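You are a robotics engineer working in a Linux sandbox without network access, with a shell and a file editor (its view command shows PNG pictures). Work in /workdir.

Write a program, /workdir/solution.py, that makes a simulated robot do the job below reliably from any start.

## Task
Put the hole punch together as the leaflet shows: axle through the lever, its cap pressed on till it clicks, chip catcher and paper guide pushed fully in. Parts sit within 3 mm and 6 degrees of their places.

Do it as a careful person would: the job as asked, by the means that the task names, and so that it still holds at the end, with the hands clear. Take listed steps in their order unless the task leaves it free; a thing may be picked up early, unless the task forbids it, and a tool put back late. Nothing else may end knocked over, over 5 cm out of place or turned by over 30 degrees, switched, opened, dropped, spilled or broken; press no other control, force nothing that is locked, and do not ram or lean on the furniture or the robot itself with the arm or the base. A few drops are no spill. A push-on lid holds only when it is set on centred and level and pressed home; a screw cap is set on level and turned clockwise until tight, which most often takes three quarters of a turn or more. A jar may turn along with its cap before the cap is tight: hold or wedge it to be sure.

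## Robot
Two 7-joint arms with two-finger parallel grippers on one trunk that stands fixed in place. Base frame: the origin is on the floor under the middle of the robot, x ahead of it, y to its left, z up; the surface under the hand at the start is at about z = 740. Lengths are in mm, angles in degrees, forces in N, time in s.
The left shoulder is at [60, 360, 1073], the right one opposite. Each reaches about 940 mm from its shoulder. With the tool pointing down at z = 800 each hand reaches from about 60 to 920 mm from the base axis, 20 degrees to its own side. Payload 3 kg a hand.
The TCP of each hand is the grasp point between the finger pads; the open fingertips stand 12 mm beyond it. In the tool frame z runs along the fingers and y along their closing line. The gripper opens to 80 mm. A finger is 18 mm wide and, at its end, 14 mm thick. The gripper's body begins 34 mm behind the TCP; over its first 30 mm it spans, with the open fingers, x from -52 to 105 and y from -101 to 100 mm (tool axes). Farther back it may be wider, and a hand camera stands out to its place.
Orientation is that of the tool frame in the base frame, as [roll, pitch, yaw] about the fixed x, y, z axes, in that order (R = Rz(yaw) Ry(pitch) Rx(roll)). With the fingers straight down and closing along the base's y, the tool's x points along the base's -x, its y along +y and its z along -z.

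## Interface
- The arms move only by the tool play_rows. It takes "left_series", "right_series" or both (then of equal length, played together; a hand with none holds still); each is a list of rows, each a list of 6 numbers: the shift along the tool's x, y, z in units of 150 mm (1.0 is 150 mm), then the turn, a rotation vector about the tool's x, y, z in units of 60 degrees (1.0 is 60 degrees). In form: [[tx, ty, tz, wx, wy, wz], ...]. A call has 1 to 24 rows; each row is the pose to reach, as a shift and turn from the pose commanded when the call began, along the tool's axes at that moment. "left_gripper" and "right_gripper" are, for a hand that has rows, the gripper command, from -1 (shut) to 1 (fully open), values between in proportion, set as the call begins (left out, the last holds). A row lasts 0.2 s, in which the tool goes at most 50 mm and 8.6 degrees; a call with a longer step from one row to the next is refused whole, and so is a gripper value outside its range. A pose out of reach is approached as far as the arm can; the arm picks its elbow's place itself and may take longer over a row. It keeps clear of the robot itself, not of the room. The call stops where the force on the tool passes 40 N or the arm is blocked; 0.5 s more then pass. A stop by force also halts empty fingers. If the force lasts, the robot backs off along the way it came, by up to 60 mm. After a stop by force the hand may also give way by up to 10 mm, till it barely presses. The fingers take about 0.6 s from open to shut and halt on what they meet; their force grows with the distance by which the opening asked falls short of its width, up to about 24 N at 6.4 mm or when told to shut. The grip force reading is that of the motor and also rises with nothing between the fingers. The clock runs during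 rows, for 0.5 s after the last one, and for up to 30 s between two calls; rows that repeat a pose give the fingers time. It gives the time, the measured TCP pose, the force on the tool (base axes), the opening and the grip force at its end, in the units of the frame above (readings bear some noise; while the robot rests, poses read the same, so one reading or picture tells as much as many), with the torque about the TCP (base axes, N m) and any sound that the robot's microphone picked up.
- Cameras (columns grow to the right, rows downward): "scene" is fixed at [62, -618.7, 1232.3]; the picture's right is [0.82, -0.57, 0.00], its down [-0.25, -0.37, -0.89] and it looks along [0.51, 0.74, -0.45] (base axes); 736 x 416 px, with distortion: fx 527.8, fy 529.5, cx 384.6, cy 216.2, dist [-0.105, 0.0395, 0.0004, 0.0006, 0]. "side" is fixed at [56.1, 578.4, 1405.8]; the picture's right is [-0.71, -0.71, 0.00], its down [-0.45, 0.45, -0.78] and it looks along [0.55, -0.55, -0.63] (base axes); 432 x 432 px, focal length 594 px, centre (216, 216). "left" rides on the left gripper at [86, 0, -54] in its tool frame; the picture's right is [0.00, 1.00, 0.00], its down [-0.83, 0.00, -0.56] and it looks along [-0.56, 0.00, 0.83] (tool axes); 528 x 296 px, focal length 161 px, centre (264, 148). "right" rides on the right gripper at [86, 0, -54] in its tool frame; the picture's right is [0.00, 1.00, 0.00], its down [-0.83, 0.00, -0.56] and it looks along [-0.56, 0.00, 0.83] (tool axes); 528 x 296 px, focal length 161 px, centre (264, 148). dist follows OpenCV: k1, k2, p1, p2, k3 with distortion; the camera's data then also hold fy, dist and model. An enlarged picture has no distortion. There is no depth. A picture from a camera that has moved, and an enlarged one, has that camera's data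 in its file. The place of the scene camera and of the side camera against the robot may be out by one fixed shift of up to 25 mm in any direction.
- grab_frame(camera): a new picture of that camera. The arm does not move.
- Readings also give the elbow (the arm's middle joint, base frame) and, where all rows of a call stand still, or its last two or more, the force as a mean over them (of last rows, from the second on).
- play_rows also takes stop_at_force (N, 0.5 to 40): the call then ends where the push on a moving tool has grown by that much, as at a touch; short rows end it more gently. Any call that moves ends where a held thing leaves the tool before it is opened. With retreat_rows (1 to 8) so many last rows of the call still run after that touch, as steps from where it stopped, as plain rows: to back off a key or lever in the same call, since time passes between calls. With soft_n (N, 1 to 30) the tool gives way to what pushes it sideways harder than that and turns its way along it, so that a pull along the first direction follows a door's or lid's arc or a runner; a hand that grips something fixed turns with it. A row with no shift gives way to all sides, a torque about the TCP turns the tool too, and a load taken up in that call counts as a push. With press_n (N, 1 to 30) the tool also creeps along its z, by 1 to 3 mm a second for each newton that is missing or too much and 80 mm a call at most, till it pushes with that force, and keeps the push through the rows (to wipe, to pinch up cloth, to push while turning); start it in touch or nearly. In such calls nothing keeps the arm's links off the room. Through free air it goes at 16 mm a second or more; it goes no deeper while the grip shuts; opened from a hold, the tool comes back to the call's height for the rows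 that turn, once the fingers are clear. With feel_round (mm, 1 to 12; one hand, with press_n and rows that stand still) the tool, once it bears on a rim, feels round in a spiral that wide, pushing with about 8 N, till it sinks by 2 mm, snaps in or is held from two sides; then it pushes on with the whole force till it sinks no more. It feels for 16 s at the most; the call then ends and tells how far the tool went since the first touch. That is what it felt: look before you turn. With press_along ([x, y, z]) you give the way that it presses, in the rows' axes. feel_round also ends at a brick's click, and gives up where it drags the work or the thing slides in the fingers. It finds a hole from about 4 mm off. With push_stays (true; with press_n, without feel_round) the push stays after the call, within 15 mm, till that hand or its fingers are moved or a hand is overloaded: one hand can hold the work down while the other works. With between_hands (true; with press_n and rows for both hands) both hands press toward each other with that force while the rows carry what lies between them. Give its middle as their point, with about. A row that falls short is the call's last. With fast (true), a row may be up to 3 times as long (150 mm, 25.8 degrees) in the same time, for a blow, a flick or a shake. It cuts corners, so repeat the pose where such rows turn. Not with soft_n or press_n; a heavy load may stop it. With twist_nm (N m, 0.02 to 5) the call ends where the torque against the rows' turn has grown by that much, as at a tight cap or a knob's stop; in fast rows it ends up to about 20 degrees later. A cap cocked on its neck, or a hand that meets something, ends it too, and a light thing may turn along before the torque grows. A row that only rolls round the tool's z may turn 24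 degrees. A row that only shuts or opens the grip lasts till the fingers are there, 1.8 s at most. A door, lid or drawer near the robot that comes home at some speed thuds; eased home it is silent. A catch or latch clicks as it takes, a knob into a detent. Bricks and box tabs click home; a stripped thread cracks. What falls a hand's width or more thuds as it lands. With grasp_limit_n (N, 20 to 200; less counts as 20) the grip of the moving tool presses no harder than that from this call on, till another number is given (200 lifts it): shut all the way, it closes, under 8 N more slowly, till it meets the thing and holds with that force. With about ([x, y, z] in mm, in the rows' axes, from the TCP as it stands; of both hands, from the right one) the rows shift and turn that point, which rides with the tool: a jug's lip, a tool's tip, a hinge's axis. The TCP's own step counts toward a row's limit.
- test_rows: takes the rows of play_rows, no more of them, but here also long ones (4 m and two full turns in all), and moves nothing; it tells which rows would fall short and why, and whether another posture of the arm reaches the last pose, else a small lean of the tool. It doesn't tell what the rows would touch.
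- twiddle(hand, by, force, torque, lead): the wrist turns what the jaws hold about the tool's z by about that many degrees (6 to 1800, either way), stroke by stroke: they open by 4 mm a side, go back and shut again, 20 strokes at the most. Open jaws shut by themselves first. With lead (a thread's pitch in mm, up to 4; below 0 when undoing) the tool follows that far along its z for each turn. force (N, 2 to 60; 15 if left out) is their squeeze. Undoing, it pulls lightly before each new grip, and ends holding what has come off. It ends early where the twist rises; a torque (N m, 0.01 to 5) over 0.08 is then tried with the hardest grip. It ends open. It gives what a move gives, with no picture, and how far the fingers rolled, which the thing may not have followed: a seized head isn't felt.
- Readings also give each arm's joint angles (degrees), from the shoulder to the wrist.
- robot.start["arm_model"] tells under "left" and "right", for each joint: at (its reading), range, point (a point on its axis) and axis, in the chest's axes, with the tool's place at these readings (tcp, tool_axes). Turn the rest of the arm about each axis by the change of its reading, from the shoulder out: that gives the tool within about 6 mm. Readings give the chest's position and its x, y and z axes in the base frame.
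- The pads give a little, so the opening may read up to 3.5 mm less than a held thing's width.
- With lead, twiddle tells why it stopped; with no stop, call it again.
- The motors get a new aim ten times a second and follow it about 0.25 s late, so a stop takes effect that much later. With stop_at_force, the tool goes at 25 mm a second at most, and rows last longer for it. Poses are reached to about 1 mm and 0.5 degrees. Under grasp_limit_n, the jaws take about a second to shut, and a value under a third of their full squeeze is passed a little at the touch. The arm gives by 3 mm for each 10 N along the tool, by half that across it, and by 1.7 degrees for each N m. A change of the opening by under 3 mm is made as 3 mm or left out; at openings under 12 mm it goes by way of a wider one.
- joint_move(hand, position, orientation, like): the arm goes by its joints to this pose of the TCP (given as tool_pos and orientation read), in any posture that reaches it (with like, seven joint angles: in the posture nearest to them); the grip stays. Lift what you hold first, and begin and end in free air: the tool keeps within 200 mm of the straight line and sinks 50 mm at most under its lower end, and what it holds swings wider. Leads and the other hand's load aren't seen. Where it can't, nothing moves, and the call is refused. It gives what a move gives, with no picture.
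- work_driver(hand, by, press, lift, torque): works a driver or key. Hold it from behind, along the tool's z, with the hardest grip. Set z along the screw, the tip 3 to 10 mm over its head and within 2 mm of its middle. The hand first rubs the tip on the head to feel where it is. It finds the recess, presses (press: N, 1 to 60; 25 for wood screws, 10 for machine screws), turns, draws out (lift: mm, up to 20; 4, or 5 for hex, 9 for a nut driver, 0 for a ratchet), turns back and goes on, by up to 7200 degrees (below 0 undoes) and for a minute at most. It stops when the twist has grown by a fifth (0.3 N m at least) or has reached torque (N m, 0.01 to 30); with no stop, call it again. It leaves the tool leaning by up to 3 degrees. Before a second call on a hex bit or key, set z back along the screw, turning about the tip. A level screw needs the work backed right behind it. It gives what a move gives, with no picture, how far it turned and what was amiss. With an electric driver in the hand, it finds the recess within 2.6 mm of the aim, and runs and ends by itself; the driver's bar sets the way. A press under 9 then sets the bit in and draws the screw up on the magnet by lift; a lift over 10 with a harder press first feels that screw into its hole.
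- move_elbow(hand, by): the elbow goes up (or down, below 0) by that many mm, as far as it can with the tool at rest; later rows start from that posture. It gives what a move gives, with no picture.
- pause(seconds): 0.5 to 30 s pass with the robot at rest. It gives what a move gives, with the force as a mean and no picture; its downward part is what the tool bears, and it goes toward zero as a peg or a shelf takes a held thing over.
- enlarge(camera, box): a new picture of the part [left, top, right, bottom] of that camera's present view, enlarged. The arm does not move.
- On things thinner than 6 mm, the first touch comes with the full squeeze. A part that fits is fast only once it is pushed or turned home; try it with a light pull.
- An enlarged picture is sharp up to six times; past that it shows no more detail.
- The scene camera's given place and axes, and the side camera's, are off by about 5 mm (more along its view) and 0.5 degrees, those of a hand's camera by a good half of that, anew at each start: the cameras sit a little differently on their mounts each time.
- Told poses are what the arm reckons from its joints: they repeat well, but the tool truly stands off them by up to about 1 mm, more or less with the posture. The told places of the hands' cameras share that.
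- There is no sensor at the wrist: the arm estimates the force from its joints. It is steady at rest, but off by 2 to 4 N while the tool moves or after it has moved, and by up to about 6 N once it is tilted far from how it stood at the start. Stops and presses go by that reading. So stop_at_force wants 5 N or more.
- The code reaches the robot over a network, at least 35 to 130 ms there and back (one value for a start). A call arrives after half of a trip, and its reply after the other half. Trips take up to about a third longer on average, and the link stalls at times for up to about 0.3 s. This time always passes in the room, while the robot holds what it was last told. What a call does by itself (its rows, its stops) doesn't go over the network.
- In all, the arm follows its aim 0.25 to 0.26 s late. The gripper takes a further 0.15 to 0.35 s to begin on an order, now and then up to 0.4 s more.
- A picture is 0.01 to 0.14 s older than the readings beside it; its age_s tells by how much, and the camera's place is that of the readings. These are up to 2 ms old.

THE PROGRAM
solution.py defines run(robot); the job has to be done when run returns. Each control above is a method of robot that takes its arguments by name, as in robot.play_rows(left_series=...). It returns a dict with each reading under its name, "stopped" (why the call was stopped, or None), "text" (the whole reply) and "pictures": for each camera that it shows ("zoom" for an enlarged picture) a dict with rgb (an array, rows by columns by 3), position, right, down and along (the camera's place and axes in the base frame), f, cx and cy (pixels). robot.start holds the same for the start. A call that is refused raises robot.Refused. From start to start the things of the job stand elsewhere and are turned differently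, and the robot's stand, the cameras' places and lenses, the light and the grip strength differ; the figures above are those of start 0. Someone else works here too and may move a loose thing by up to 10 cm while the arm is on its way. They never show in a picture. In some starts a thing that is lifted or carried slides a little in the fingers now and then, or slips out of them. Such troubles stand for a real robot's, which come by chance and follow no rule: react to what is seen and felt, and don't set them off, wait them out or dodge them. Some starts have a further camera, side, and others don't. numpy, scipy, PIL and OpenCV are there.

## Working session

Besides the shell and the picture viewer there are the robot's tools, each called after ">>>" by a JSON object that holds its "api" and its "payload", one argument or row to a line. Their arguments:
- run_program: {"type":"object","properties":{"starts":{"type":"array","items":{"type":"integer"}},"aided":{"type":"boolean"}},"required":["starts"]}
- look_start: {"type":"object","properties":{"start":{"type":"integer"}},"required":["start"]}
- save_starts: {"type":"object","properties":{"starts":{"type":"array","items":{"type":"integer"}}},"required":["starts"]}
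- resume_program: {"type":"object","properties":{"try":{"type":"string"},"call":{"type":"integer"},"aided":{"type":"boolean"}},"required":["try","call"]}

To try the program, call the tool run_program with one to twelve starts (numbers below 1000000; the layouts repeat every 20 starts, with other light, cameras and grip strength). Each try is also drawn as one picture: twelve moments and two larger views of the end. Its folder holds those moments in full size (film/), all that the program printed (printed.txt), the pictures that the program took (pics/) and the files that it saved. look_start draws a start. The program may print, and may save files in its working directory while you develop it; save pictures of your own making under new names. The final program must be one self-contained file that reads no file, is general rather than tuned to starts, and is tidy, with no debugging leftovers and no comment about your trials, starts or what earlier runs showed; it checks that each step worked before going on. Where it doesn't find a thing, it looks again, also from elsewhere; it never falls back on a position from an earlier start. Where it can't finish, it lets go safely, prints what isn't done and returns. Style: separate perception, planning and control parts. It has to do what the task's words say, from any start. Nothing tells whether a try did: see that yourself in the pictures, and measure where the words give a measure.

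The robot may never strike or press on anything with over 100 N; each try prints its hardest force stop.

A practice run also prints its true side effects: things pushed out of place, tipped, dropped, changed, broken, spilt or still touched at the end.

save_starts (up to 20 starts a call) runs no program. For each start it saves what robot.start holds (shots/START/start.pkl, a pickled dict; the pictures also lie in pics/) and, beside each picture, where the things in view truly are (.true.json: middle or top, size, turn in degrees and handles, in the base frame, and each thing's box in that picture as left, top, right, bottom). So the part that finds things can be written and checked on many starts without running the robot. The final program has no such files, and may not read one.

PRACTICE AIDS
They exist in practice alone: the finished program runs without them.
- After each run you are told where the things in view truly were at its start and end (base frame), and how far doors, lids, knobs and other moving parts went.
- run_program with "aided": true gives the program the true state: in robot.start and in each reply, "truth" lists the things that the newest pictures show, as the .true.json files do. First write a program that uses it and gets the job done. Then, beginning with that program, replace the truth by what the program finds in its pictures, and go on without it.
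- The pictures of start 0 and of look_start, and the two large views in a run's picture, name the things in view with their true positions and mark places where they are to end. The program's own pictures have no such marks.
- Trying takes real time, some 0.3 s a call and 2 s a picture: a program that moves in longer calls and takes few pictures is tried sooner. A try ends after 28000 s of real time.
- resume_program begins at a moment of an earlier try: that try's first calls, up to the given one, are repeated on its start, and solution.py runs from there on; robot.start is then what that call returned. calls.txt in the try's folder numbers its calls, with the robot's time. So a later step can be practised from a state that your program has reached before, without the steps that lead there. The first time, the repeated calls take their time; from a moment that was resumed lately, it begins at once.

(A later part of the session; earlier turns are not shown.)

```bash
cd /workdir/dev; cat src/22_scene.py src/24_search.py
```

```text
# ======================================================================================================================
# Perception: what is known of the scene
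# ======================================================================================================================

KIT = {"lever": 1, "catcher": 1, "guide": 1, "axle": 1, "pin": 2, "cap": 1, "spring": 2}
KIT_ORDER = {kind: rank for rank, kind in enumerate(KIT)}
ROUND = ("spring", "pin", "axle", "cap")
SMALL = ("spring", "pin", "cap")
BALANCE = {"lever": 30, "catcher": 85, "guide": 85, "axle": 93, "pin": 35, "cap": 9, "spring": 10}
UPRIGHT = turn(Y, -90)
TABLE_HEIGHT = 740.0


class Thing:
    """A part of the kit; once it is fitted, it has a `seat` on the frame and is `short` of home by so much."""

    def __init__(self, kind, place):
        self.kind, self.pose, self.shape = kind, place, SHAPES[kind]
        self.evidence = self.share = self.short = 0.0
        self.seat, self.clicked = None, False

    @property
    def middle(self):
        return apply(self.pose, self.shape.middle)

    def overlaps(self, other):
        return any(np.mean(a.shape.distance(apply(inverse(a.pose) @ b.pose, b.shape.skin())) < 2.5) > 0.3
                   for a, b in ((self, other), (other, self)))


def levelled(kind, place):
    """A round part's pose, spun about its axis so that its y is horizontal."""
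    if kind not in ROUND:
        return place
    side, top = across(place[:3, 0])
    return pose(place[:3, 3], np.column_stack([place[:3, 0], side, top]))


def end_for_end(kind, place):
    return place @ pose(2 * SHAPES[kind].middle[0] * X) @ turn(Z, 180)


def flattened(place, height):
    """The pose of something that stands flat at a height."""
    return pose((*place[:2, 3], height)) @ turn(Z, np.degrees(np.arctan2(place[1, 0], place[0, 0])))


class Scene:
    """The board, the frame, the parts and the things that stand about them."""

    def __init__(self):
        self.board = self.frame = self.leaflet = None
        self.clutter = np.zeros((0, 3))
        self.things, self.mistakes = [], []

    @property
    def table(self):
        return self.board[2, 3] - BOARD_THICKNESS

    def move_frame(self, place):
        self.frame = flattened(place, self.board[2, 3])
        for thing in self.things:
            if thing.seat is not None:
                thing.pose = self.frame @ thing.seat.before(thing.short)

    def loose(self, kind):
        return [thing for thing in self.things if thing.kind == kind and thing.seat is None]

    def fitted(self, kind):
        return [thing for thing in self.things if thing.kind == kind and thing.seat is not None]

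    def free_seats(self, kind):
        return [seat for seat in SEATS[kind] if not any(thing.seat is seat for thing in self.things)]

    def dismiss(self, thing):
        """Forgets a part that is not there, and keeps it from being found again."""
        self.things.remove(thing)
        self.mistakes.append(thing)

    def solids(self, without=()):
        """Shapes and poses of what stands on the board."""
        parts = [(thing.shape, thing.pose) for thing in self.things if thing not in without]
        return [(SHAPES["frame"], self.frame)] + parts + [(SHAPES["bushings"], self.board)]

    def surroundings(self):
        return [(SHAPES["board"], self.board)] + [(SHAPES["leaflet"], self.leaflet)] * (self.leaflet is not None)

    def has_room_for(self, thing):
        """Whether a loose part at its pose would be outside the frame and the larger parts."""
        skin = apply(thing.pose, thing.shape.skin())
        small = [other for other in self.things if other is thing or KIT_ORDER[other.kind] > KIT_ORDER[thing.kind]]
        return all(np.mean(shape.distance(apply(inverse(place), skin)) < -1.5) < 0.15
                   for shape, place in self.solids(small)[:-1])

    def ground(self, points, inset=0.0):
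        """The height of the table, board or frame under each point."""
        heights = [SHAPES[kind].heights(apply(inverse(place), points), inset) + place[2, 3]
                   for kind, place in (("board", self.board), ("frame", self.frame))]
        return np.maximum(np.max(heights, axis=0), self.table)

    def settle(self, kind, place, tipping=24):
        """The pose in which a part comes to rest if it is let down from this one and may tip by so much."""
        balance = pose(BALANCE[kind] * X)
        poses = [place @ balance @ turn(Y, pitch) @ inverse(balance) for pitch in np.arange(-tipping, tipping + 1, 2.0)]
        points = np.array([apply(p, np.vstack([SHAPES[kind].corners, SHAPES[kind].skin(7.0)])) for p in poses])
        hover = (points[..., 2] - self.ground(points.reshape(-1, 3), 1.5).reshape(len(poses), -1)).min(axis=1)
        return shifted(poses[hover.argmax()], -hover.max() * Z)

    def snap(self, kind, place):
        """A small part's pose, put right where it is nearly upright or nearly at rest on the ground."""
        if kind not in SMALL:
            return place
        middle, upright = SHAPES[kind].middle, abs(place[2, 0]) > 0.95
        if upright:
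            place = pose(apply(place, middle)) @ turn(Y, -90 * np.sign(place[2, 0])) @ pose(-middle)
        settled = self.settle(kind, levelled(kind, place), 0 if upright else 6)
        return settled if np.linalg.norm(apply(settled, middle) - apply(place, middle)) < 3.5 else place


# ======================================================================================================================
# Perception: finding things
# ======================================================================================================================

TINTS = {"lever": "red", "pin": "gold", "cap": "black", "spring": "steel", "axle": "grey", "catcher": "grey", "guide": "grey"}
RADII = {"spring": 6, "cap": 5, "pin": 14}
RESTS = {"axle": pose((104.5, -102, 18.3)) @ turn(Z, -90), "cap": pose((-21, -263, 13.9)) @ turn(Z, 90)}


class TopView:
    """A view laid out flat on a horizontal plane, with x along its columns and y along its rows."""

    def __init__(self, view, low, high, level, cell=1.0):
        self.view, self.level, self.cell = view, level, cell
        x, y = np.meshgrid(np.arange(low[0], high[0], cell), np.arange(low[1], high[1], cell))
        self.points = np.dstack([x, y, np.full(x.shape, level)])
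        self.pixels = view.project(self.points)
        self.valid = view.holds(self.pixels, 6)
        self.wanted = np.ones(x.shape, bool)
        self.rgb = sample(view.smooth, self.pixels)

    def mask(self, name):
        return (tint(name, self.rgb / self.view.grey) & self.valid).astype(np.float32)

    def cover(self, solids, border=2):
        """Takes the cells that these solids hide out of the search."""
        hidden = np.zeros(self.valid.shape, np.uint8)
        for shape, place in solids:
            for rings in shape.rings:
                corners, eye = apply(place, np.vstack(rings)), self.view.camera[:3, 3]
                flat = eye + (corners - eye) * (eye[2] - self.level) / np.maximum(eye[2] - corners[:, 2:], 10)
                cells = (flat - self.points[0, 0])[:, :2] / self.cell
                cv2.fillConvexPoly(hidden, cv2.convexHull(cells.astype(np.int32)), 1)
        self.valid = self.valid & ~cv2.dilate(hidden, np.ones((2 * border + 1,) * 2)).astype(bool)

    def peaks(self, scores, count, apart):
        """The cells with the highest scores, each well away from the better ones."""
        scores = np.where(self.valid & self.wanted, scores, 0).astype(np.float32)
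        for _ in range(count):
            cell = np.unravel_index(scores.argmax(), scores.shape)
            if scores[cell] <= 0:
                return
            yield cell
            cv2.circle(scores, cell[::-1], apart, 0, -1)

    def match(self, shape, colour, count):
        """The places of its middle, and the headings, at which a level shape's outline and colour fit best."""
        eye = shape.middle + 5000 * Z
        points = shape.edge_points(eye)
        seen = (np.abs(shape.tangents[:, 2]) < 0.5) & ~shape.hides(points, eye)
        spots = (points[seen] - shape.middle) @ (1, 1j, 0) / 2
        doubled = -(shape.tangents[seen, :2] @ (1, 1j)) ** 2
        field = edge_field(sample((self.view.matte if shape.shiny else self.view).smooth, self.pixels)) * self.valid * cv2.dilate(self.mask(colour), np.ones((5, 5)))
        field = cv2.GaussianBlur(np.dstack([field.real, field.imag]), (0, 0), 1.3)[::2, ::2]
        half, headings, scores = int(shape.extent / 2) + 2, np.arange(0, 360, 4), []
        for spin in np.exp(1j * np.radians(headings)):
            kernel = np.zeros((2 * half + 1,) * 2, np.complex64)
            cells = np.round(spots * spin)
            kernel[cells.imag.astype(int) + half, cells.real.astype(int) + half] = doubled * spin ** 2
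            scores.append(cv2.filter2D(field[..., 0], -1, kernel.real, borderType=cv2.BORDER_CONSTANT)
                          + cv2.filter2D(field[..., 1], -1, kernel.imag, borderType=cv2.BORDER_CONSTANT))
        best = np.kron(np.max(scores, axis=0), np.ones((2, 2)))[:self.valid.shape[0], :self.valid.shape[1]]
        return [(self.points[i, j], headings[np.argmax([s[i // 2, j // 2] for s in scores])])
                for i, j in self.peaks(best, count, 40)]

    def centroid(self, weights, spot, radius):
        weights = weights * (np.linalg.norm(self.points - spot, axis=2) < radius)
        return np.tensordot(weights, self.points) / weights.sum() if weights.any() else spot

    def blobs(self, weights, size, count, least):
        """The middles of the strongest blobs."""
        density = cv2.GaussianBlur((weights * self.valid).astype(np.float32), (0, 0), size / 4)
        return [self.points[cell] for cell in self.peaks(density - least, count, int(size))]


def postures_of(kind):
    """The rotations in which a small round part may rest."""
    lying = [turn(Z, heading) for heading in range(0, 180 if kind == "spring" else 360, 10 if kind == "pin" else 15)]
    return lying + [UPRIGHT] + [inverse(UPRIGHT)] * (kind != "spring")


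def guesses(kind, top):
    """Rough places of a kind of part: where its middle is seen, and the rotations worth trying there."""
    mask = top.mask(TINTS[kind])
    if kind == "pin":
        spots = [top.centroid(mask, spot, radius) for spot in top.blobs(mask, 30, 2, 0.15) for radius in (42, 22)]
    elif kind == "cap":
        spots = top.blobs(mask - 1.5 * cv2.blur(mask, (45, 45)), 22, 2, 0.2)
    elif kind == "spring":
        shade = top.rgb.mean(axis=2) / top.view.grey.mean()
        spots = top.blobs(np.minimum(np.abs(cv2.GaussianBlur(shade, (0, 0), 2.0) - shade), 0.25) * mask, 20, 4, 0.025)
    else:
        return [(spot, [turn(Z, heading + more) for more in (-1.5, 0, 1.5, 178.5, 180, 181.5)])
                for spot, heading in top.match(SHAPES[kind], TINTS[kind], 2)]
    return [(spot, postures_of(kind)) for spot in spots]


def rest_along(scene, kind, eye, spot, rotation, tipping):
    """The resting pose of a part whose middle lies on the ray from the eye through the spot."""
    shape, middle = SHAPES[kind], spot
    for _ in range(2):
        place = pose(middle) @ rotation @ pose(-shape.middle)
        if kind == "pin" and rotation[2, 0] > 0.9:
            place = shifted(place, (scene.board[2, 3] - place[2, 3]) * Z)
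        else:
            place = scene.settle(kind, place, tipping)
        settled = apply(place, shape.middle)
        middle = eye + (spot - eye) * (settled[2] - eye[2]) / (spot[2] - eye[2])
    return shifted(place, middle - settled)


def slide_onto(view, kind, place, radius):
    """Moves a pose across the view to where the picture bears it out best; also returns the evidence."""
    outline = Outline(view, SHAPES[kind], inverse(view.camera) @ place)
    evidence, _, shift = outline.slide(radius, TINTS.get(kind))
    return shifted(place, view.camera[:3, :2] @ shift / outline.scale), evidence


def appraise(views, kind, place):
    """A part at this pose, with the evidence for it in the views and the share of its outline that they bear out."""
    outlines = [Outline(view, SHAPES[kind], inverse(view.camera) @ place) for view in views]
    evidence, shares = np.array([outline.slide(1.0, TINTS.get(kind))[:2] for outline in outlines]).T
    lengths = [outline.lengths.sum() for outline in outlines]
    thing = Thing(kind, levelled(kind, place))
    thing.evidence, thing.share = evidence.sum(), shares @ lengths / max(sum(lengths), 30)
    return thing


def identify(scene, kind, views, spot, rotations, radius):
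    """The best fit of a resting part round a spot of the first view."""
    view, shape, eye = views[0], SHAPES[kind], views[0].camera[:3, 3]
    tries = []
    for rotation, tipping in itertools.product(rotations, (24,) if kind in SMALL else (24, 0)):
        place, evidence = slide_onto(view, kind, rest_along(scene, kind, eye, spot, rotation, tipping), radius)
        tries.append((place, rotation, evidence + sum(slide_onto(other, kind, place, 3)[1] for other in views[1:])))
    found = []
    for (place, rotation, _), tipping in itertools.product(sorted(tries, key=lambda item: -item[2])[:3], (24, 0)):
        place = rest_along(scene, kind, eye, apply(place, shape.middle), rotation, tipping)
        body = Body(shape, slide_onto(view, kind, place, 4)[0], (3, 3, 0.7, 2, 2, 6))
        found.append(appraise(refine(views, [body], (3, 2, 1.5, 1, 0.7), view.station), kind, body.pose))
    return max(found, key=lambda thing: thing.evidence)


def right_way_round(views, place, expected):
    """The cap's pose or that pose end for end, going by where its dark hole is seen, or else by the expected pose."""
    rings = np.multiply.outer((3, 6.8), [(0, np.cos(t), np.sin(t)) for t in np.arange(16) * np.pi / 8])

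    def evidence(option):
        total = 0.02 * option[:3, 0] @ expected[:3, 0]
        for view in views:
            pixels = view.project(apply(slide_onto(view, "cap", option, 2.5)[0], rings))
            inner, outer = np.log(np.median(sample(view.smooth.mean(axis=2), pixels), axis=1) + 2)
            facing = option[:3, 0] @ unit(option[:3, 3] - view.camera[:3, 3])
            total += max(facing - 0.1, 0) * (min(abs(outer - inner), 0.3) - 0.15)
        return total

    return max(place, end_for_end("cap", place), key=evidence)


def recognise(scene, thing, views):
    """The best fit of a part in close views: near the pose that it is thought to have, or at rest in another."""
    kind, views = thing.kind, sorted(views, key=lambda view: view.camera[2, 2])
    body = Body(thing.shape, thing.pose, (3, 3, 2, 3, 3, 4))
    body.search(views, (4.5, 4.5, 3, 0, 0, 3), np.full(6, 1.5), 1.5)
    tracked = appraise(refine(views, [body], (3, 2, 1.5, 1, 0.7), views[0].station), kind, body.pose)
    rotations = postures_of(kind) if kind in SMALL else [flattened(shifted(thing.pose, -thing.pose[:3, 3]), 0) @ turn(Z, more) for more in (0, 180)]
    best = max(tracked, identify(scene, kind, views, thing.middle, rotations, 8), key=lambda found: found.evidence)
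    if kind == "cap":
        best.pose = right_way_round(views, best.pose, thing.pose)
    return best


def top_view(scene, view, low, high, level):
    """A top view in which what is known to stand on the table is left out of the search."""
    top = TopView(view, low, high, level)
    on_frame = int(level > scene.frame[2, 3] + 20)
    top.cover(scene.solids()[on_frame:-1] + scene.surroundings()[1:])
    return top


def find_parts(scene, views):
    """Replaces the scene's loose parts by those that the views show best."""
    scene.things = [thing for thing in scene.things if thing.seat is not None]
    for view in views:
        view.blockers = list(view.blockers) + scene.solids()
    tops = []
    for view in views:
        eye, middle = view.camera[:3, 3], scene.board[:3, 3]
        top = top_view(scene, view, (middle[0] - 390, eye[1] - 330), (middle[0] + 200, eye[1] + 330), middle[2] + 6)
        top.wanted = (top.points[..., 1] - middle[1]) * np.sign(eye[1] - middle[1]) > -25
        tops.append(top)
    for kind in KIT:
        add_parts(scene, kind, tops)
        for top in tops:
            top.cover([(thing.shape, thing.pose) for thing in scene.loose(kind)])


def add_parts(scene, kind, tops, least_share=CHANCE):
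    """Looks for a kind of part in top views, and keeps as many of the best finds as the kit has."""
    wanted, found = KIT[kind] - len(scene.fitted(kind)), scene.loose(kind)
    for top in tops * (wanted > 0):
        found += [identify(scene, kind, [top.view], spot, rotations, RADII.get(kind, 18)) for spot, rotations in guesses(kind, top)]
        if kind in RESTS:
            place, _ = slide_onto(top.view, kind, scene.board @ RESTS[kind], 4)
            found.append(appraise([top.view], kind, place))
            found[-1].evidence *= 1.5
    scene.things = [thing for thing in scene.things if thing not in found]
    for thing in sorted(found, key=lambda thing: -thing.evidence):
        others = [other for other in scene.things + scene.mistakes if other.kind == kind]
        plausible = thing.share > least_share and not any(map(thing.overlaps, others)) and scene.has_room_for(thing)
        if plausible and len(scene.loose(kind)) < wanted:
            scene.things.append(thing)


def hiding_places(scene, last_seen):
    """Spots to search when a part is not seen from above: on and round the frame, then all over the table."""
    near = apply(scene.frame, [(110, 25, 0), (110, -25, 0), (-25, 10, 21), (-25, -10, 21), (20, 95, 0), (20, -95, 0)])
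    far = apply(scene.board, [(x, y, 0) for x in (-110, 70, -290) for y in (0, -180, 180, -360, 360)])
    return [spot for spots in (near, far) for spot in sorted(spots, key=lambda spot: np.linalg.norm(spot - last_seen))]


def blue_spot(views, height):
    """Roughly where the frame is, going by its colour."""
    spots = []
    for view in views:
        eye = view.camera[:3, 3]
        top = TopView(view, eye[:2] - (350, 600), eye[:2] + 600, height + 35, 5.0)
        spots += [(cv2.GaussianBlur(top.mask("blue"), (0, 0), 10), top)]
    density, top = max(spots, key=lambda item: item[0].max())
    cell = np.unravel_index(density.argmax(), density.shape)
    return top.points[cell] - 35 * Z if density[cell] > 0.2 else None


def find_frame(views, spot, fitted=()):
    """The frame's pose, from a rough place and with any heading; the fitted parts hide some of it."""
    bodies = [Body(SHAPES["frame"], pose(spot) @ turn(Z, yaw), (5, 5, 0.5, 0.1, 0.1, 3)) for yaw in range(-180, 180, 12)]
    body = max(bodies, key=lambda body: body.search(views, (45, 45, 0, 0, 0, 4), (5, 5, 1, 1, 1, 4), 4))
    views = [copy.copy(view) for view in views]
    for view in views:
        view.blockers = list(view.blockers) + [(thing.shape, body.pose @ thing.seat.pose) for thing in fitted]
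    body.search(views, (6, 6, 0, 0, 0, 4), (1.5, 1.5, 1, 1, 1, 1), 1.5)
    return body.pose if body.share(refine(views, [body], (3, 2, 1.5, 1))) > 0.22 else None


def find_board(views, frame):
    """The pose of the board on which the frame stands."""
    body = Body(SHAPES["board"], flattened(frame, frame[2, 3]), (3, 3, 0.05, 0.02, 0.02, 1))
    body.search(views, (70, 70, 0, 0, 0, 6), (5, 5, 1, 1, 1, 1.5), 4)
    refine(views, [body], (6, 4, 2, 1.5))
    return flattened(body.pose, frame[2, 3])


def ring_contrast(view, inner, outer, places):
    """For each pose, how much brighter the picture is at the inner points than at the outer ones."""
    brightness, total = cv2.GaussianBlur(np.log(view.smooth.mean(axis=2) + 10), (0, 0), 0.8), 0
    pixels = [view.project(np.einsum("nij,mj->nmi", places[:, :3, :3], ring) + places[:, None, :3, 3]) for ring in (inner, outer)]
    step = sample(brightness, pixels[0]) - sample(brightness, pixels[1])
    return (np.clip(step, -0.3, 0.3) * view.holds(pixels[0]) * view.holds(pixels[1])).sum(axis=1)


def find_leaflet(scene, views):
    """The pose of the bright card behind the board, if there is one."""
    shape = SHAPES["leaflet"]
    inward = np.cross(shape.tangents, shape.planes[0, 4, :3])
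    inward *= np.sign(np.sum(inward * (shape.points.mean(axis=0) - shape.points), axis=1))[:, None]
    place = scene.board @ pose((220, 0, -BOARD_THICKNESS))
    for width, steps in ((10, (8, 12, 3)), (3, (1.5, 2, 0.5))):
        grid = itertools.product(np.arange(-11, 12) * steps[0], np.arange(-12, 13) * steps[1], np.arange(-5, 6) * steps[2])
        places = np.array([place @ pose((x, y, 0)) @ turn(Z, yaw) for x, y, yaw in grid])
        contrast = sum(ring_contrast(view, shape.points + width * inward, shape.points - width * inward, places) for view in views)
        place = places[contrast.argmax()]
    return place if contrast.max() > 5 else None


def find_clutter(scene, views):
    """Points on the heap of cloth beside the board, taken to rise steeply from its rim."""
    points = [np.zeros((0, 3))]
    for view in views:
        eye = view.camera[:3, 3]
        top = TopView(view, eye[:2] - (350, 500), eye[:2] + 500, scene.table, 5.0)
        heap = cv2.morphologyEx(top.mask("teal").astype(np.uint8), cv2.MORPH_CLOSE, np.ones((3, 3)))
        inside = cv2.distanceTransform(cv2.morphologyEx(heap, cv2.MORPH_OPEN, np.ones((5, 5))), cv2.DIST_L2, 3) * top.cell
        chosen = (inside > 0) & (np.sign(top.points[..., 1] - scene.board[1, 3]) == np.sign(eye[1] - scene.board[1, 3]))
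        points.append(top.points[chosen] + np.outer(np.minimum(1.5 * inside[chosen], 150), Z))
    return np.vstack(points)
```

```bash
cd /workdir/dev; cat src/20_edges.py src/21_camera.py
```

```text
# ======================================================================================================================
# Perception: pictures and the fitting of shapes to their edges
# ======================================================================================================================

CHANCE = 0.2
DRIFT, STEADY = np.repeat([1.0, 0.15], 3), np.repeat([0.2, 0.1], 3)


def sample(image, pixels):
    """The image's values at a two-dimensional array of pixels."""
    return cv2.remap(image, pixels.astype(np.float32), None, cv2.INTER_LINEAR, borderMode=cv2.BORDER_REPLICATE)


def tint(name, rgb):
    """Whether colours, balanced so that the table is grey, are of the named kind."""
    red, green, blue = np.moveaxis(rgb + 0.04, -1, 0)
    if name == "red":
        return (red > 1.7 * green) & (red > 1.7 * blue)
    if name == "gold":
        return (blue < 0.56 * green) & (green > 0.66 * red)
    if name == "blue":
        return (blue > 1.45 * red) & (blue > 1.15 * green)
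    if name == "teal":
        return (green > 1.45 * red) & (blue < 1.15 * green)
    if name == "steel":
        return (red < 1.35 * blue) & (green < 1.25 * blue)
    plain = np.abs(np.log(red / blue)) + np.abs(np.log(green ** 2 / red / blue)) < 0.42
    return plain & (green < 0.62) if name == "black" else plain


def grain(rgb):
    """How the grain of a picture grows with its brightness."""
    return np.sqrt(rgb.mean(axis=-1) + 8) / 8


def edge_field(rgb):
    """Each pixel's edge as a complex number: its strength (0 to 1), and twice the angle of its normal."""
    slopes = np.gradient(rgb, axis=1) + 1j * np.gradient(rgb, axis=0)
    doubled = (slopes ** 2).sum(axis=2) / grain(rgb) ** 2
    size = np.abs(doubled).astype(np.float32)
    field = doubled / (cv2.dilate(size, np.ones((3, 3))) + max(20 * np.median(size), 6))
    return (cv2.GaussianBlur(np.dstack([field.real, field.imag]), (0, 0), 0.7) @ (1, 1j)).astype(np.complex64)


def hidden(points, eye, blockers, own=None):
    """Whether any of the shapes, other than the points' own, lies between each point and the eye."""
    result = np.zeros(len(points), bool)
    rays = unit(points - eye)
    for shape, place in blockers:
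        middle = apply(place, shape.middle) - eye
        near = np.flatnonzero(np.linalg.norm(np.cross(rays, middle), axis=1) < shape.extent)
        if shape is not own and len(near):
            back = inverse(place)
            result[near] |= shape.hides(apply(back, points[near]), apply(back, eye))
    return result


class Layer:
    """An image in which edges are sought."""

    def __init__(self, rgb):
        self.rgb, self.fields = rgb, {}
        self.smooth = cv2.GaussianBlur(rgb, (0, 0), 0.8)
        slope = np.linalg.norm(cv2.blur(self.smooth[:, 2:] - self.smooth[:, :-2], (1, 5)), axis=2) / 2
        self.noise = max(float(np.percentile(slope / grain(self.smooth[:, 1:-1]), 40)), 0.3)

    def edges(self, shrink):
        """The edge field of the picture made smaller by a whole factor."""
        if shrink not in self.fields:
            height, width = np.array(self.rgb.shape[:2]) // shrink
            small = cv2.resize(self.rgb[:height * shrink, :width * shrink], (width, height), interpolation=cv2.INTER_AREA)
            self.fields[shrink] = edge_field(cv2.GaussianBlur(small, (0, 0), 0.8))
        return self.fields[shrink]

    def edges_near(self, pixels, normals, reach, stride):
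        """Offsets and strengths (0 to 1) of the edges that cross each normal within a reach, at a stride of pixels."""
        if ("smooth", stride) not in self.fields:
            self.fields["smooth", stride] = cv2.GaussianBlur(self.rgb, (0, 0), 0.8 * stride)
        count = int(np.ceil(reach / stride)) + 2
        steps = np.arange(-count, count + 1) * stride
        sideways = normals[:, None, ::-1] * (stride, -stride)
        lines = pixels[:, None] + normals[:, None] * steps[:, None]
        profile = sum(sample(self.fields["smooth", stride], lines + k * sideways) for k in (-2.4, -1.2, 0, 1.2, 2.4))
        slope = np.linalg.norm(profile[:, 2:] - profile[:, :-2], axis=2) / 10
        before, here, after = slope[:, :-2], slope[:, 1:-1], slope[:, 2:]
        peak = (here >= before) & (here > after)
        offsets = steps[2:-2] + np.where(peak, 0.5 * stride * (before - after) / np.minimum(before - 2 * here + after, -1e-6), 0)
        contrast = np.maximum(here / self.noise / grain(profile[:, 2:-2] / 5) - 1.8, 0)
        return offsets, peak * contrast / (contrast + 3)


class View(Layer):
    """A picture, its camera, and the shapes that are known to stand in its way.

    `tools` holds both hands' poses at that time; pictures from one posture of an arm have the same `station`.
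    """

    def __init__(self, picture, camera=None, tools=None, station=None, blockers=()):
        super().__init__(np.asarray(picture["rgb"], np.float32))
        self.camera, self.tools, self.station, self.blockers = camera, tools, station, blockers
        self.focal = picture["f"]
        self.centre = np.array([picture["cx"], picture["cy"]]) - 0.5
        self.size = np.array(self.rgb.shape[1::-1])

    @property
    def matte(self):
        """The picture with most of its brightness taken out, so that gleams and shadows fade and colours stay."""
        if "matte" not in self.fields:
            self.fields["matte"] = Layer(self.rgb * (110 / (self.rgb.mean(axis=2, keepdims=True) + 10)) ** 0.85)
        return self.fields["matte"]

    def tinted(self, name):
        if name not in self.fields:
            self.fields[name] = cv2.blur(tint(name, self.smooth / self.grey).astype(np.float32), (3, 3))
        return self.fields[name]

    def pixels(self, local):
        return self.centre + self.focal * local[..., :2] / np.maximum(local[..., 2:], 1e-3)

    def project(self, points):
        return self.pixels(apply(inverse(self.camera), points))

    def holds(self, pixels, border=3):
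        return np.all((pixels >= border) & (pixels <= self.size - 1 - border), axis=-1)

    def rays(self, pixels):
        flat = (np.asarray(pixels, float) - self.centre) / self.focal
        return unit(np.concatenate([flat, np.ones_like(flat[..., :1])], axis=-1) @ self.camera[:3, :3].T)

    def on_level(self, pixels, height):
        """Where the pixels' rays meet a horizontal plane."""
        rays, eye = self.rays(pixels), self.camera[:3, 3]
        return eye + rays * (height - eye[2]) / np.minimum(rays[..., 2:], -1e-3)

    def grey(self):
        """The colour that the most nearly neutral part of the picture has."""
        pixels = self.smooth[::6, ::6].reshape(-1, 3) + 1
        cast = np.ptp(np.log(pixels), axis=1)
        return np.median(pixels[cast <= max(0.3, np.percentile(cast, 10))], axis=0)


class Outline:
    """The edge samples of a shape that a view shows."""

    def __init__(self, view, shape, relative):
        """`relative` is the shape's pose in the camera's frame."""
        self.view, self.layer = view, view.matte if shape.shiny else view
        self.shape, self.relative = shape, relative
        eye = inverse(relative)[:3, 3]
        points = shape.edge_points(eye)
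        local = apply(relative, points)
        pixels = view.pixels(local)
        tangents = (view.pixels(local + 0.01 * shape.tangents @ relative[:3, :3].T) - pixels) / 0.01
        length = np.linalg.norm(tangents, axis=1) * local[:, 2] / view.focal
        chosen = np.flatnonzero(view.holds(pixels) & (local[:, 2] > 20) & (length > 0.25))
        chosen = chosen[~shape.hides(points[chosen], eye)]
        self.chosen = chosen[~hidden(apply(view.camera, local[chosen]), view.camera[:3, 3], view.blockers, shape)]
        self.points, self.pixels = points[self.chosen], pixels[self.chosen]
        self.normals = unit(tangents[self.chosen, ::-1] * (1, -1))
        self.sharp = self.chosen < shape.sharp
        self.lengths = length[self.chosen] * shape.spacing
        self.scale = view.focal / (np.median(local[self.chosen, 2]) if len(self.chosen) else 200)

    def slide(self, radius, colour=None):
        """Slides the outline by up to so many mm: the most evidence for it, the share of it seen there, and the shift."""
        if len(self.chosen) < 5:
            return 0.0, 0.0, np.zeros(2)
        shrink = max(1, round(self.scale / 1.8))
        steps = np.arange(-int(radius * self.scale / shrink), int(radius * self.scale / shrink) + 1)
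        shifts = np.array(list(itertools.product(steps, steps)))
        shares, length = self.edge_shares(self.pixels + shrink * shifts[:, None], shrink)
        if colour:
            filled, area = self.colour_shares(shifts * shrink, colour)
            shares = shares * np.minimum(1, filled / (0.45 if colour in ("grey", "steel") else 0.75))
            length = length + (0 if colour in ("grey", "steel") else 0.3 * area * filled)
        evidence = (shares - CHANCE) * length
        best = evidence.argmax()
        return evidence[best], shares[best], shifts[best] * shrink

    def colour_shares(self, shifts, colour):
        """For each shift, the share of the shape's area that has the colour; and that area."""
        cell = max(2.0, self.shape.extent / 15)
        local = apply(self.relative, self.shape.skin(cell))
        pixels = self.view.pixels(local)
        blocked = hidden(apply(self.view.camera, local), self.view.camera[:3, 3], self.view.blockers, self.shape)
        pixels = pixels[self.view.holds(pixels) & ~blocked]
        pixels = pixels[np.unique(np.round(pixels / self.scale / cell) @ (1, 1j), return_index=True)[1]]
        if not len(pixels):
            return np.zeros(len(shifts)), 0.0
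        pixels = pixels.mean(axis=0) + 0.92 * (pixels - pixels.mean(axis=0))
        return sample(self.view.tinted(colour), pixels + shifts[:, None]).mean(axis=1), len(pixels) * cell ** 2

    def edge_shares(self, pixels, shrink):
        """For each placing of the samples, the share of the outline that edges bear out; and the outline's length.

        Edges along and across the outline's main direction must both be there, so that a mere line counts little.
        """
        field = self.layer.edges(shrink)
        spots = np.clip((pixels + 0.5) / shrink, 0, np.array(field.shape[::-1]) - 1).astype(int)
        apart = (self.pixels[:, None] - self.pixels) / self.scale
        twins = np.exp(-np.einsum("ijk,ik->ij", apart, self.normals) ** 2 - (apart ** 2).sum(axis=2) / 16)
        crowd = twins * (self.normals @ self.normals.T) ** 2 @ self.lengths / (4 * np.sqrt(np.pi))
        weights = self.lengths / np.maximum(crowd, 1)
        doubled = (self.normals @ (1, -1j)) ** 2
        lengthwise = (1 + np.cos(np.angle(doubled) - np.angle(weights @ doubled))) / 2
        support = (field[spots[..., 1], spots[..., 0]] * doubled).real
        shares = [np.maximum(support @ (weights * part), 0) / (weights @ part + 1) for part in (lengthwise, 1 - lengthwise)]
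        length = weights @ np.where(self.sharp, 1, 0.4)
        return np.sqrt(shares[0] * shares[1]) * weights.sum() / max(length, 1e-6), length


class Sighting(Outline):
    """An outline with each sample matched to an edge of the picture."""

    def __init__(self, view, shape, relative, distance):
        """Edges are sought within the distance, in mm."""
        super().__init__(view, shape, relative)
        stride = max(1, round(2 * self.scale / shape.detail) / 2)
        self.reach = reach = max(distance * self.scale, 2.5 * stride)
        self.offsets = self.strengths = np.zeros(0)
        if len(self.chosen):
            offsets, strengths = self.layer.edges_near(self.pixels, self.normals, reach, stride)
            best = np.argmax(strengths * np.exp(-0.5 * (offsets / (0.6 * reach)) ** 2), axis=1)[:, None]
            self.offsets = np.take_along_axis(offsets, best, 1)[:, 0]
            self.strengths = np.take_along_axis(strengths, best, 1)[:, 0] * self.sharp

    def misses(self, shape, relative):
        """How far, in pixels, the samples are from their edges with the shape at this pose."""
        points = shape.edge_points(inverse(relative)[:3, 3], self.chosen)
        moved = self.view.pixels(apply(relative, points)) - self.pixels
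        return np.sum(moved * self.normals, axis=1) - self.offsets


def fit_edges(arrange, spreads, distances, start=None):
    """Finds the numbers that lay shapes onto the edges of pictures.

    `arrange(numbers)` lists (view, shape, pose in the camera's frame); `spreads` tell how far from zero each number
    is expected to be; `distances` are how far edges are sought in each round.
    """
    spreads = np.asarray(spreads, float)
    numbers = np.zeros(len(spreads)) if start is None else np.array(start, float)
    for distance in distances:
        items = arrange(numbers)
        sightings = [Sighting(*item, distance) for item in items]
        misses = np.concatenate([-s.offsets for s in sightings])
        strengths = np.concatenate([s.strengths * s.shape.trust for s in sightings])
        reach = np.concatenate([np.full(len(s.offsets), s.reach) for s in sightings])
        columns = []
        for probe in np.eye(len(numbers)) * 0.01:
            moved = [s.misses(new[1], new[2]) if new[1] is not old[1] or np.any(new[2] != old[2]) else -s.offsets
                     for s, old, new in zip(sightings, items, arrange(numbers + probe))]
            columns.append((np.concatenate(moved) - misses) / 0.01)
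        slopes = np.array(columns).T
        step = np.zeros(len(numbers))
        for scale in (0.8, 0.45, 0.3):
            weights = strengths / (1 + ((misses + slopes @ step) / (scale * reach)) ** 2) ** 2 / (0.7 + 0.35 * reach) ** 2
            normal = slopes.T @ (slopes * weights[:, None]) + np.diag(spreads ** -2.0)
            step = -np.linalg.solve(normal, slopes.T @ (weights * misses) + numbers / spreads ** 2)
        numbers = numbers + step
    return numbers


class Body:
    """A shape whose pose is sought; with a hand, the pose is relative to that hand's tool.

    The spreads tell how far it may be off along and about the axes of the base, at the shape's middle, or of the tool.
    """

    def __init__(self, shape, place, spreads, hand=None):
        self.shape, self.pose, self.spreads, self.hand = shape, place, spreads, hand

    def moved(self, six):
        pivot = np.zeros(3) if self.hand else apply(self.pose, self.shape.middle)
        return shifted(nudge(six) @ shifted(self.pose, -pivot), pivot)

    def carrier(self, view):
        """The frame in which the pose is given, as seen from the view's camera."""
        return inverse(view.camera) @ (view.tools[self.hand] if self.hand else np.eye(4))

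    def outline(self, view):
        return Outline(view, self.shape, self.carrier(view) @ self.pose)

    def search(self, views, limits, steps, blur, doubt=0.05):
        """Moves to the best of a grid of poses; `doubt` is the share of the evidence that is lost at each limit."""
        axes = [np.arange(-int(limit / step), int(limit / step) + 1) * step for limit, step in zip(limits, steps)]
        sixes = np.array(list(itertools.product(*axes)))
        weights = np.exp(-doubt * np.sum((sixes / np.maximum(limits, 1)) ** 2, axis=1))
        return self.choose(views, np.array([self.moved(six) for six in sixes]), blur, weights)

    def choose(self, views, poses, blur, weights=1.0):
        """Moves to the best of the poses and returns the evidence for it; edges count within about `blur` mm."""
        evidence = np.zeros(len(poses))
        for view in views:
            outline = self.outline(view)
            if len(outline.chosen) >= 5:
                relative = self.carrier(view) @ poses
                pixels = view.pixels(outline.points @ relative[:, :3, :3].transpose(0, 2, 1) + relative[:, None, :3, 3])
                shares, length = outline.edge_shares(pixels, max(1, round(outline.scale * blur / 1.5)))
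                evidence += shares * length
        self.pose = poses[np.argmax(evidence * weights)]
        return evidence.max()

    def has_slid(self, before, after):
        """Whether the edges on the body differ between two pictures from the camera of the hand that holds it."""
        points = apply(self.pose, self.shape.skin(max(1.0, self.shape.extent / 40)))
        for view in (before, after):
            local = apply(self.carrier(view), points)
            blocked = hidden(apply(view.camera, local), view.camera[:3, 3], view.blockers, self.shape)
            points = points[view.holds(view.pixels(local)) & ~blocked]
        if len(points) < 20:
            return True

        def edges(view, slide):
            local = apply(self.carrier(view) @ nudge(slide), points)
            shrink = max(1, round(view.focal / np.median(local[:, 2]) / 3))
            field = view.edges(shrink)
            return unit(sample(np.dstack([field.real, field.imag]), (view.pixels(local)[None] + 0.5) / shrink - 0.5).ravel())

        slides = [(x, 0, z, 0, swing, 0) for x, z, swing in itertools.product((0, -1.5, 1.5), (0, -1.5, 1.5), (0, -2, 2))]
        likeness = np.array([edges(after, slide) for slide in slides]) @ edges(before, slides[0])
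        return likeness[0] < max(0.55, likeness.max() - 0.04)

    def share(self, views):
        """The share of the visible outline that the pictures bear out."""
        outlines = [self.outline(view) for view in views]
        weights = [outline.lengths.sum() for outline in outlines]
        return np.dot([outline.slide(0.6)[1] for outline in outlines], weights) / max(sum(weights), 30)


def register(views, body, trusted):
    """The views with each station's camera, but for the trusted one, shifted so that it shows the body in its place."""
    outlines, views = [body.outline(view) for view in views], [copy.copy(view) for view in views]
    for station in {view.station for view in views} - {trusted}:
        best = max((outline for outline in outlines if outline.view.station == station), key=lambda o: o.lengths.sum())
        evidence, _, shift = best.slide(3.5)
        for view in views:
            if view.station == station and evidence > 5:
                view.camera = view.camera @ pose((*-shift / best.scale, 0))
    return views


def refine(views, bodies, distances, trusted=None):
    """Fits bodies to pictures together, and returns the views with their cameras corrected.

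    A camera's place is off a little with each posture of its arm; the trusted station is the reference.
    """
    stations = list(dict.fromkeys(view.station for view in views))
    carriers = [[body.carrier(view) for body in bodies] for view in views]

    def arrange(numbers):
        sixes = numbers.reshape(-1, 6)
        places = [body.moved(six) for body, six in zip(bodies, sixes)]
        drifts = dict(zip(stations, map(nudge, sixes[len(bodies):])))
        return [(view, body.shape, drifts[view.station] @ carrier @ place)
                for view, row in zip(views, carriers) for body, carrier, place in zip(bodies, row, places)]

    spreads = [body.spreads for body in bodies] + [STEADY if station == trusted else DRIFT for station in stations]
    sixes = fit_edges(arrange, np.concatenate(spreads), distances).reshape(-1, 6)
    for body, six in zip(bodies, sixes):
        body.pose = body.moved(six)
    views = [copy.copy(view) for view in views]
    for view in views:
        view.camera = view.camera @ inverse(nudge(sixes[len(bodies) + stations.index(view.station)]))
    return views


# ======================================================================================================================
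# Perception: the hand cameras
# ======================================================================================================================

MOUNT = pose((86, 0, -54), np.column_stack([Y, (-0.8273, 0, -0.5618), (-0.5618, 0, 0.8273)]))
WIDE_FOCAL, WIDE_SIZE = 161.0, np.array([528, 296])


def pad_outline():
    """The clean edges of the dark pad on a finger, with y counted from its gripping face."""
    shape = Shape(0.8, detail=10.0)
    shape.line((8.66, 2, 8.46), (8.66, 7.5, 8.46))
    shape.line((8.66, 9.3, -6.1), (8.66, 9.3, 7.5))
    shape.line((8.66, 3, -6.6), (8.66, 7.5, -6.6))
    shape.line((6.66, 8.08, -6.6), (-7.66, 8.08, -6.6))
    shape.line((-8.66, 1.5, -6.6), (-8.66, 7, -6.6))
    return shape.finish()


def fit_mount(shots):
    """The camera's true pose on the tool, from (view, opening) pairs that show the finger pads."""
    pad = pad_outline()

    def arrange(six):
        back = inverse(MOUNT @ nudge(six))
        return [(view, pad, back @ pose((0, side * opening / 2, 0), np.diag([1.0, side, 1.0])))
                for view, opening in shots for side in (1, -1)]

    sideways = np.arange(-9, 9.1, 0.5)
    shifts = np.array(list(itertools.product(sideways, sideways, np.arange(-12, 12.1, 2))))
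    middle, contrast = pad.points.mean(axis=0), 0
    for view, _, relative in arrange(np.zeros(6)):
        brightness = cv2.GaussianBlur(view.smooth.mean(axis=2), (0, 0), 2)
        for scale, sign in ((1.15, 1), (0.85, -1)):
            ring = apply(relative, middle + scale * (pad.points[::2] - middle))
            contrast += sign * sample(brightness, view.pixels(ring - shifts[:, None])).mean(axis=1)
    start = np.r_[shifts[contrast.argmax()], 0, 0, 0]
    six = fit_edges(arrange, (2.5, 2.5, 4, 0.17, 0.17, 0.17), (1.9, 1.3, 0.8, 0.55, 0.5), start)
    return MOUNT @ nudge(six)


def stitch(pictures):
    """One large picture from enlargements of the same view, with their exposures matched."""
    corners = -np.array([(p["cx"], p["cy"]) for p in pictures])
    first = corners.min(axis=0)
    corners = np.round(corners - first).astype(int)
    height, width = np.shape(pictures[0]["rgb"])[:2]
    ramp = np.outer(*(np.minimum(np.minimum(np.arange(n), np.arange(n)[::-1]) + 1, 40) for n in (height, width)))
    total = np.zeros((*(corners.max(axis=0)[::-1] + (height, width)), 4), np.float32)
    for picture, (u, v) in zip(pictures, corners):
        patch, rgb = total[v:v + height, u:u + width], np.asarray(picture["rgb"], np.float32)
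        shared = patch[..., 3] > 0
        if shared.any():
            rgb = rgb * np.median((patch[shared, :3] / patch[shared, 3:] + 1) / (rgb[shared] + 1), axis=0)
        patch += np.dstack([rgb, np.ones((height, width))]) * ramp[..., None]
    return dict(pictures[0], rgb=total[..., :3] / np.maximum(total[..., 3:], 1e-6), cx=-first[0], cy=-first[1])
```

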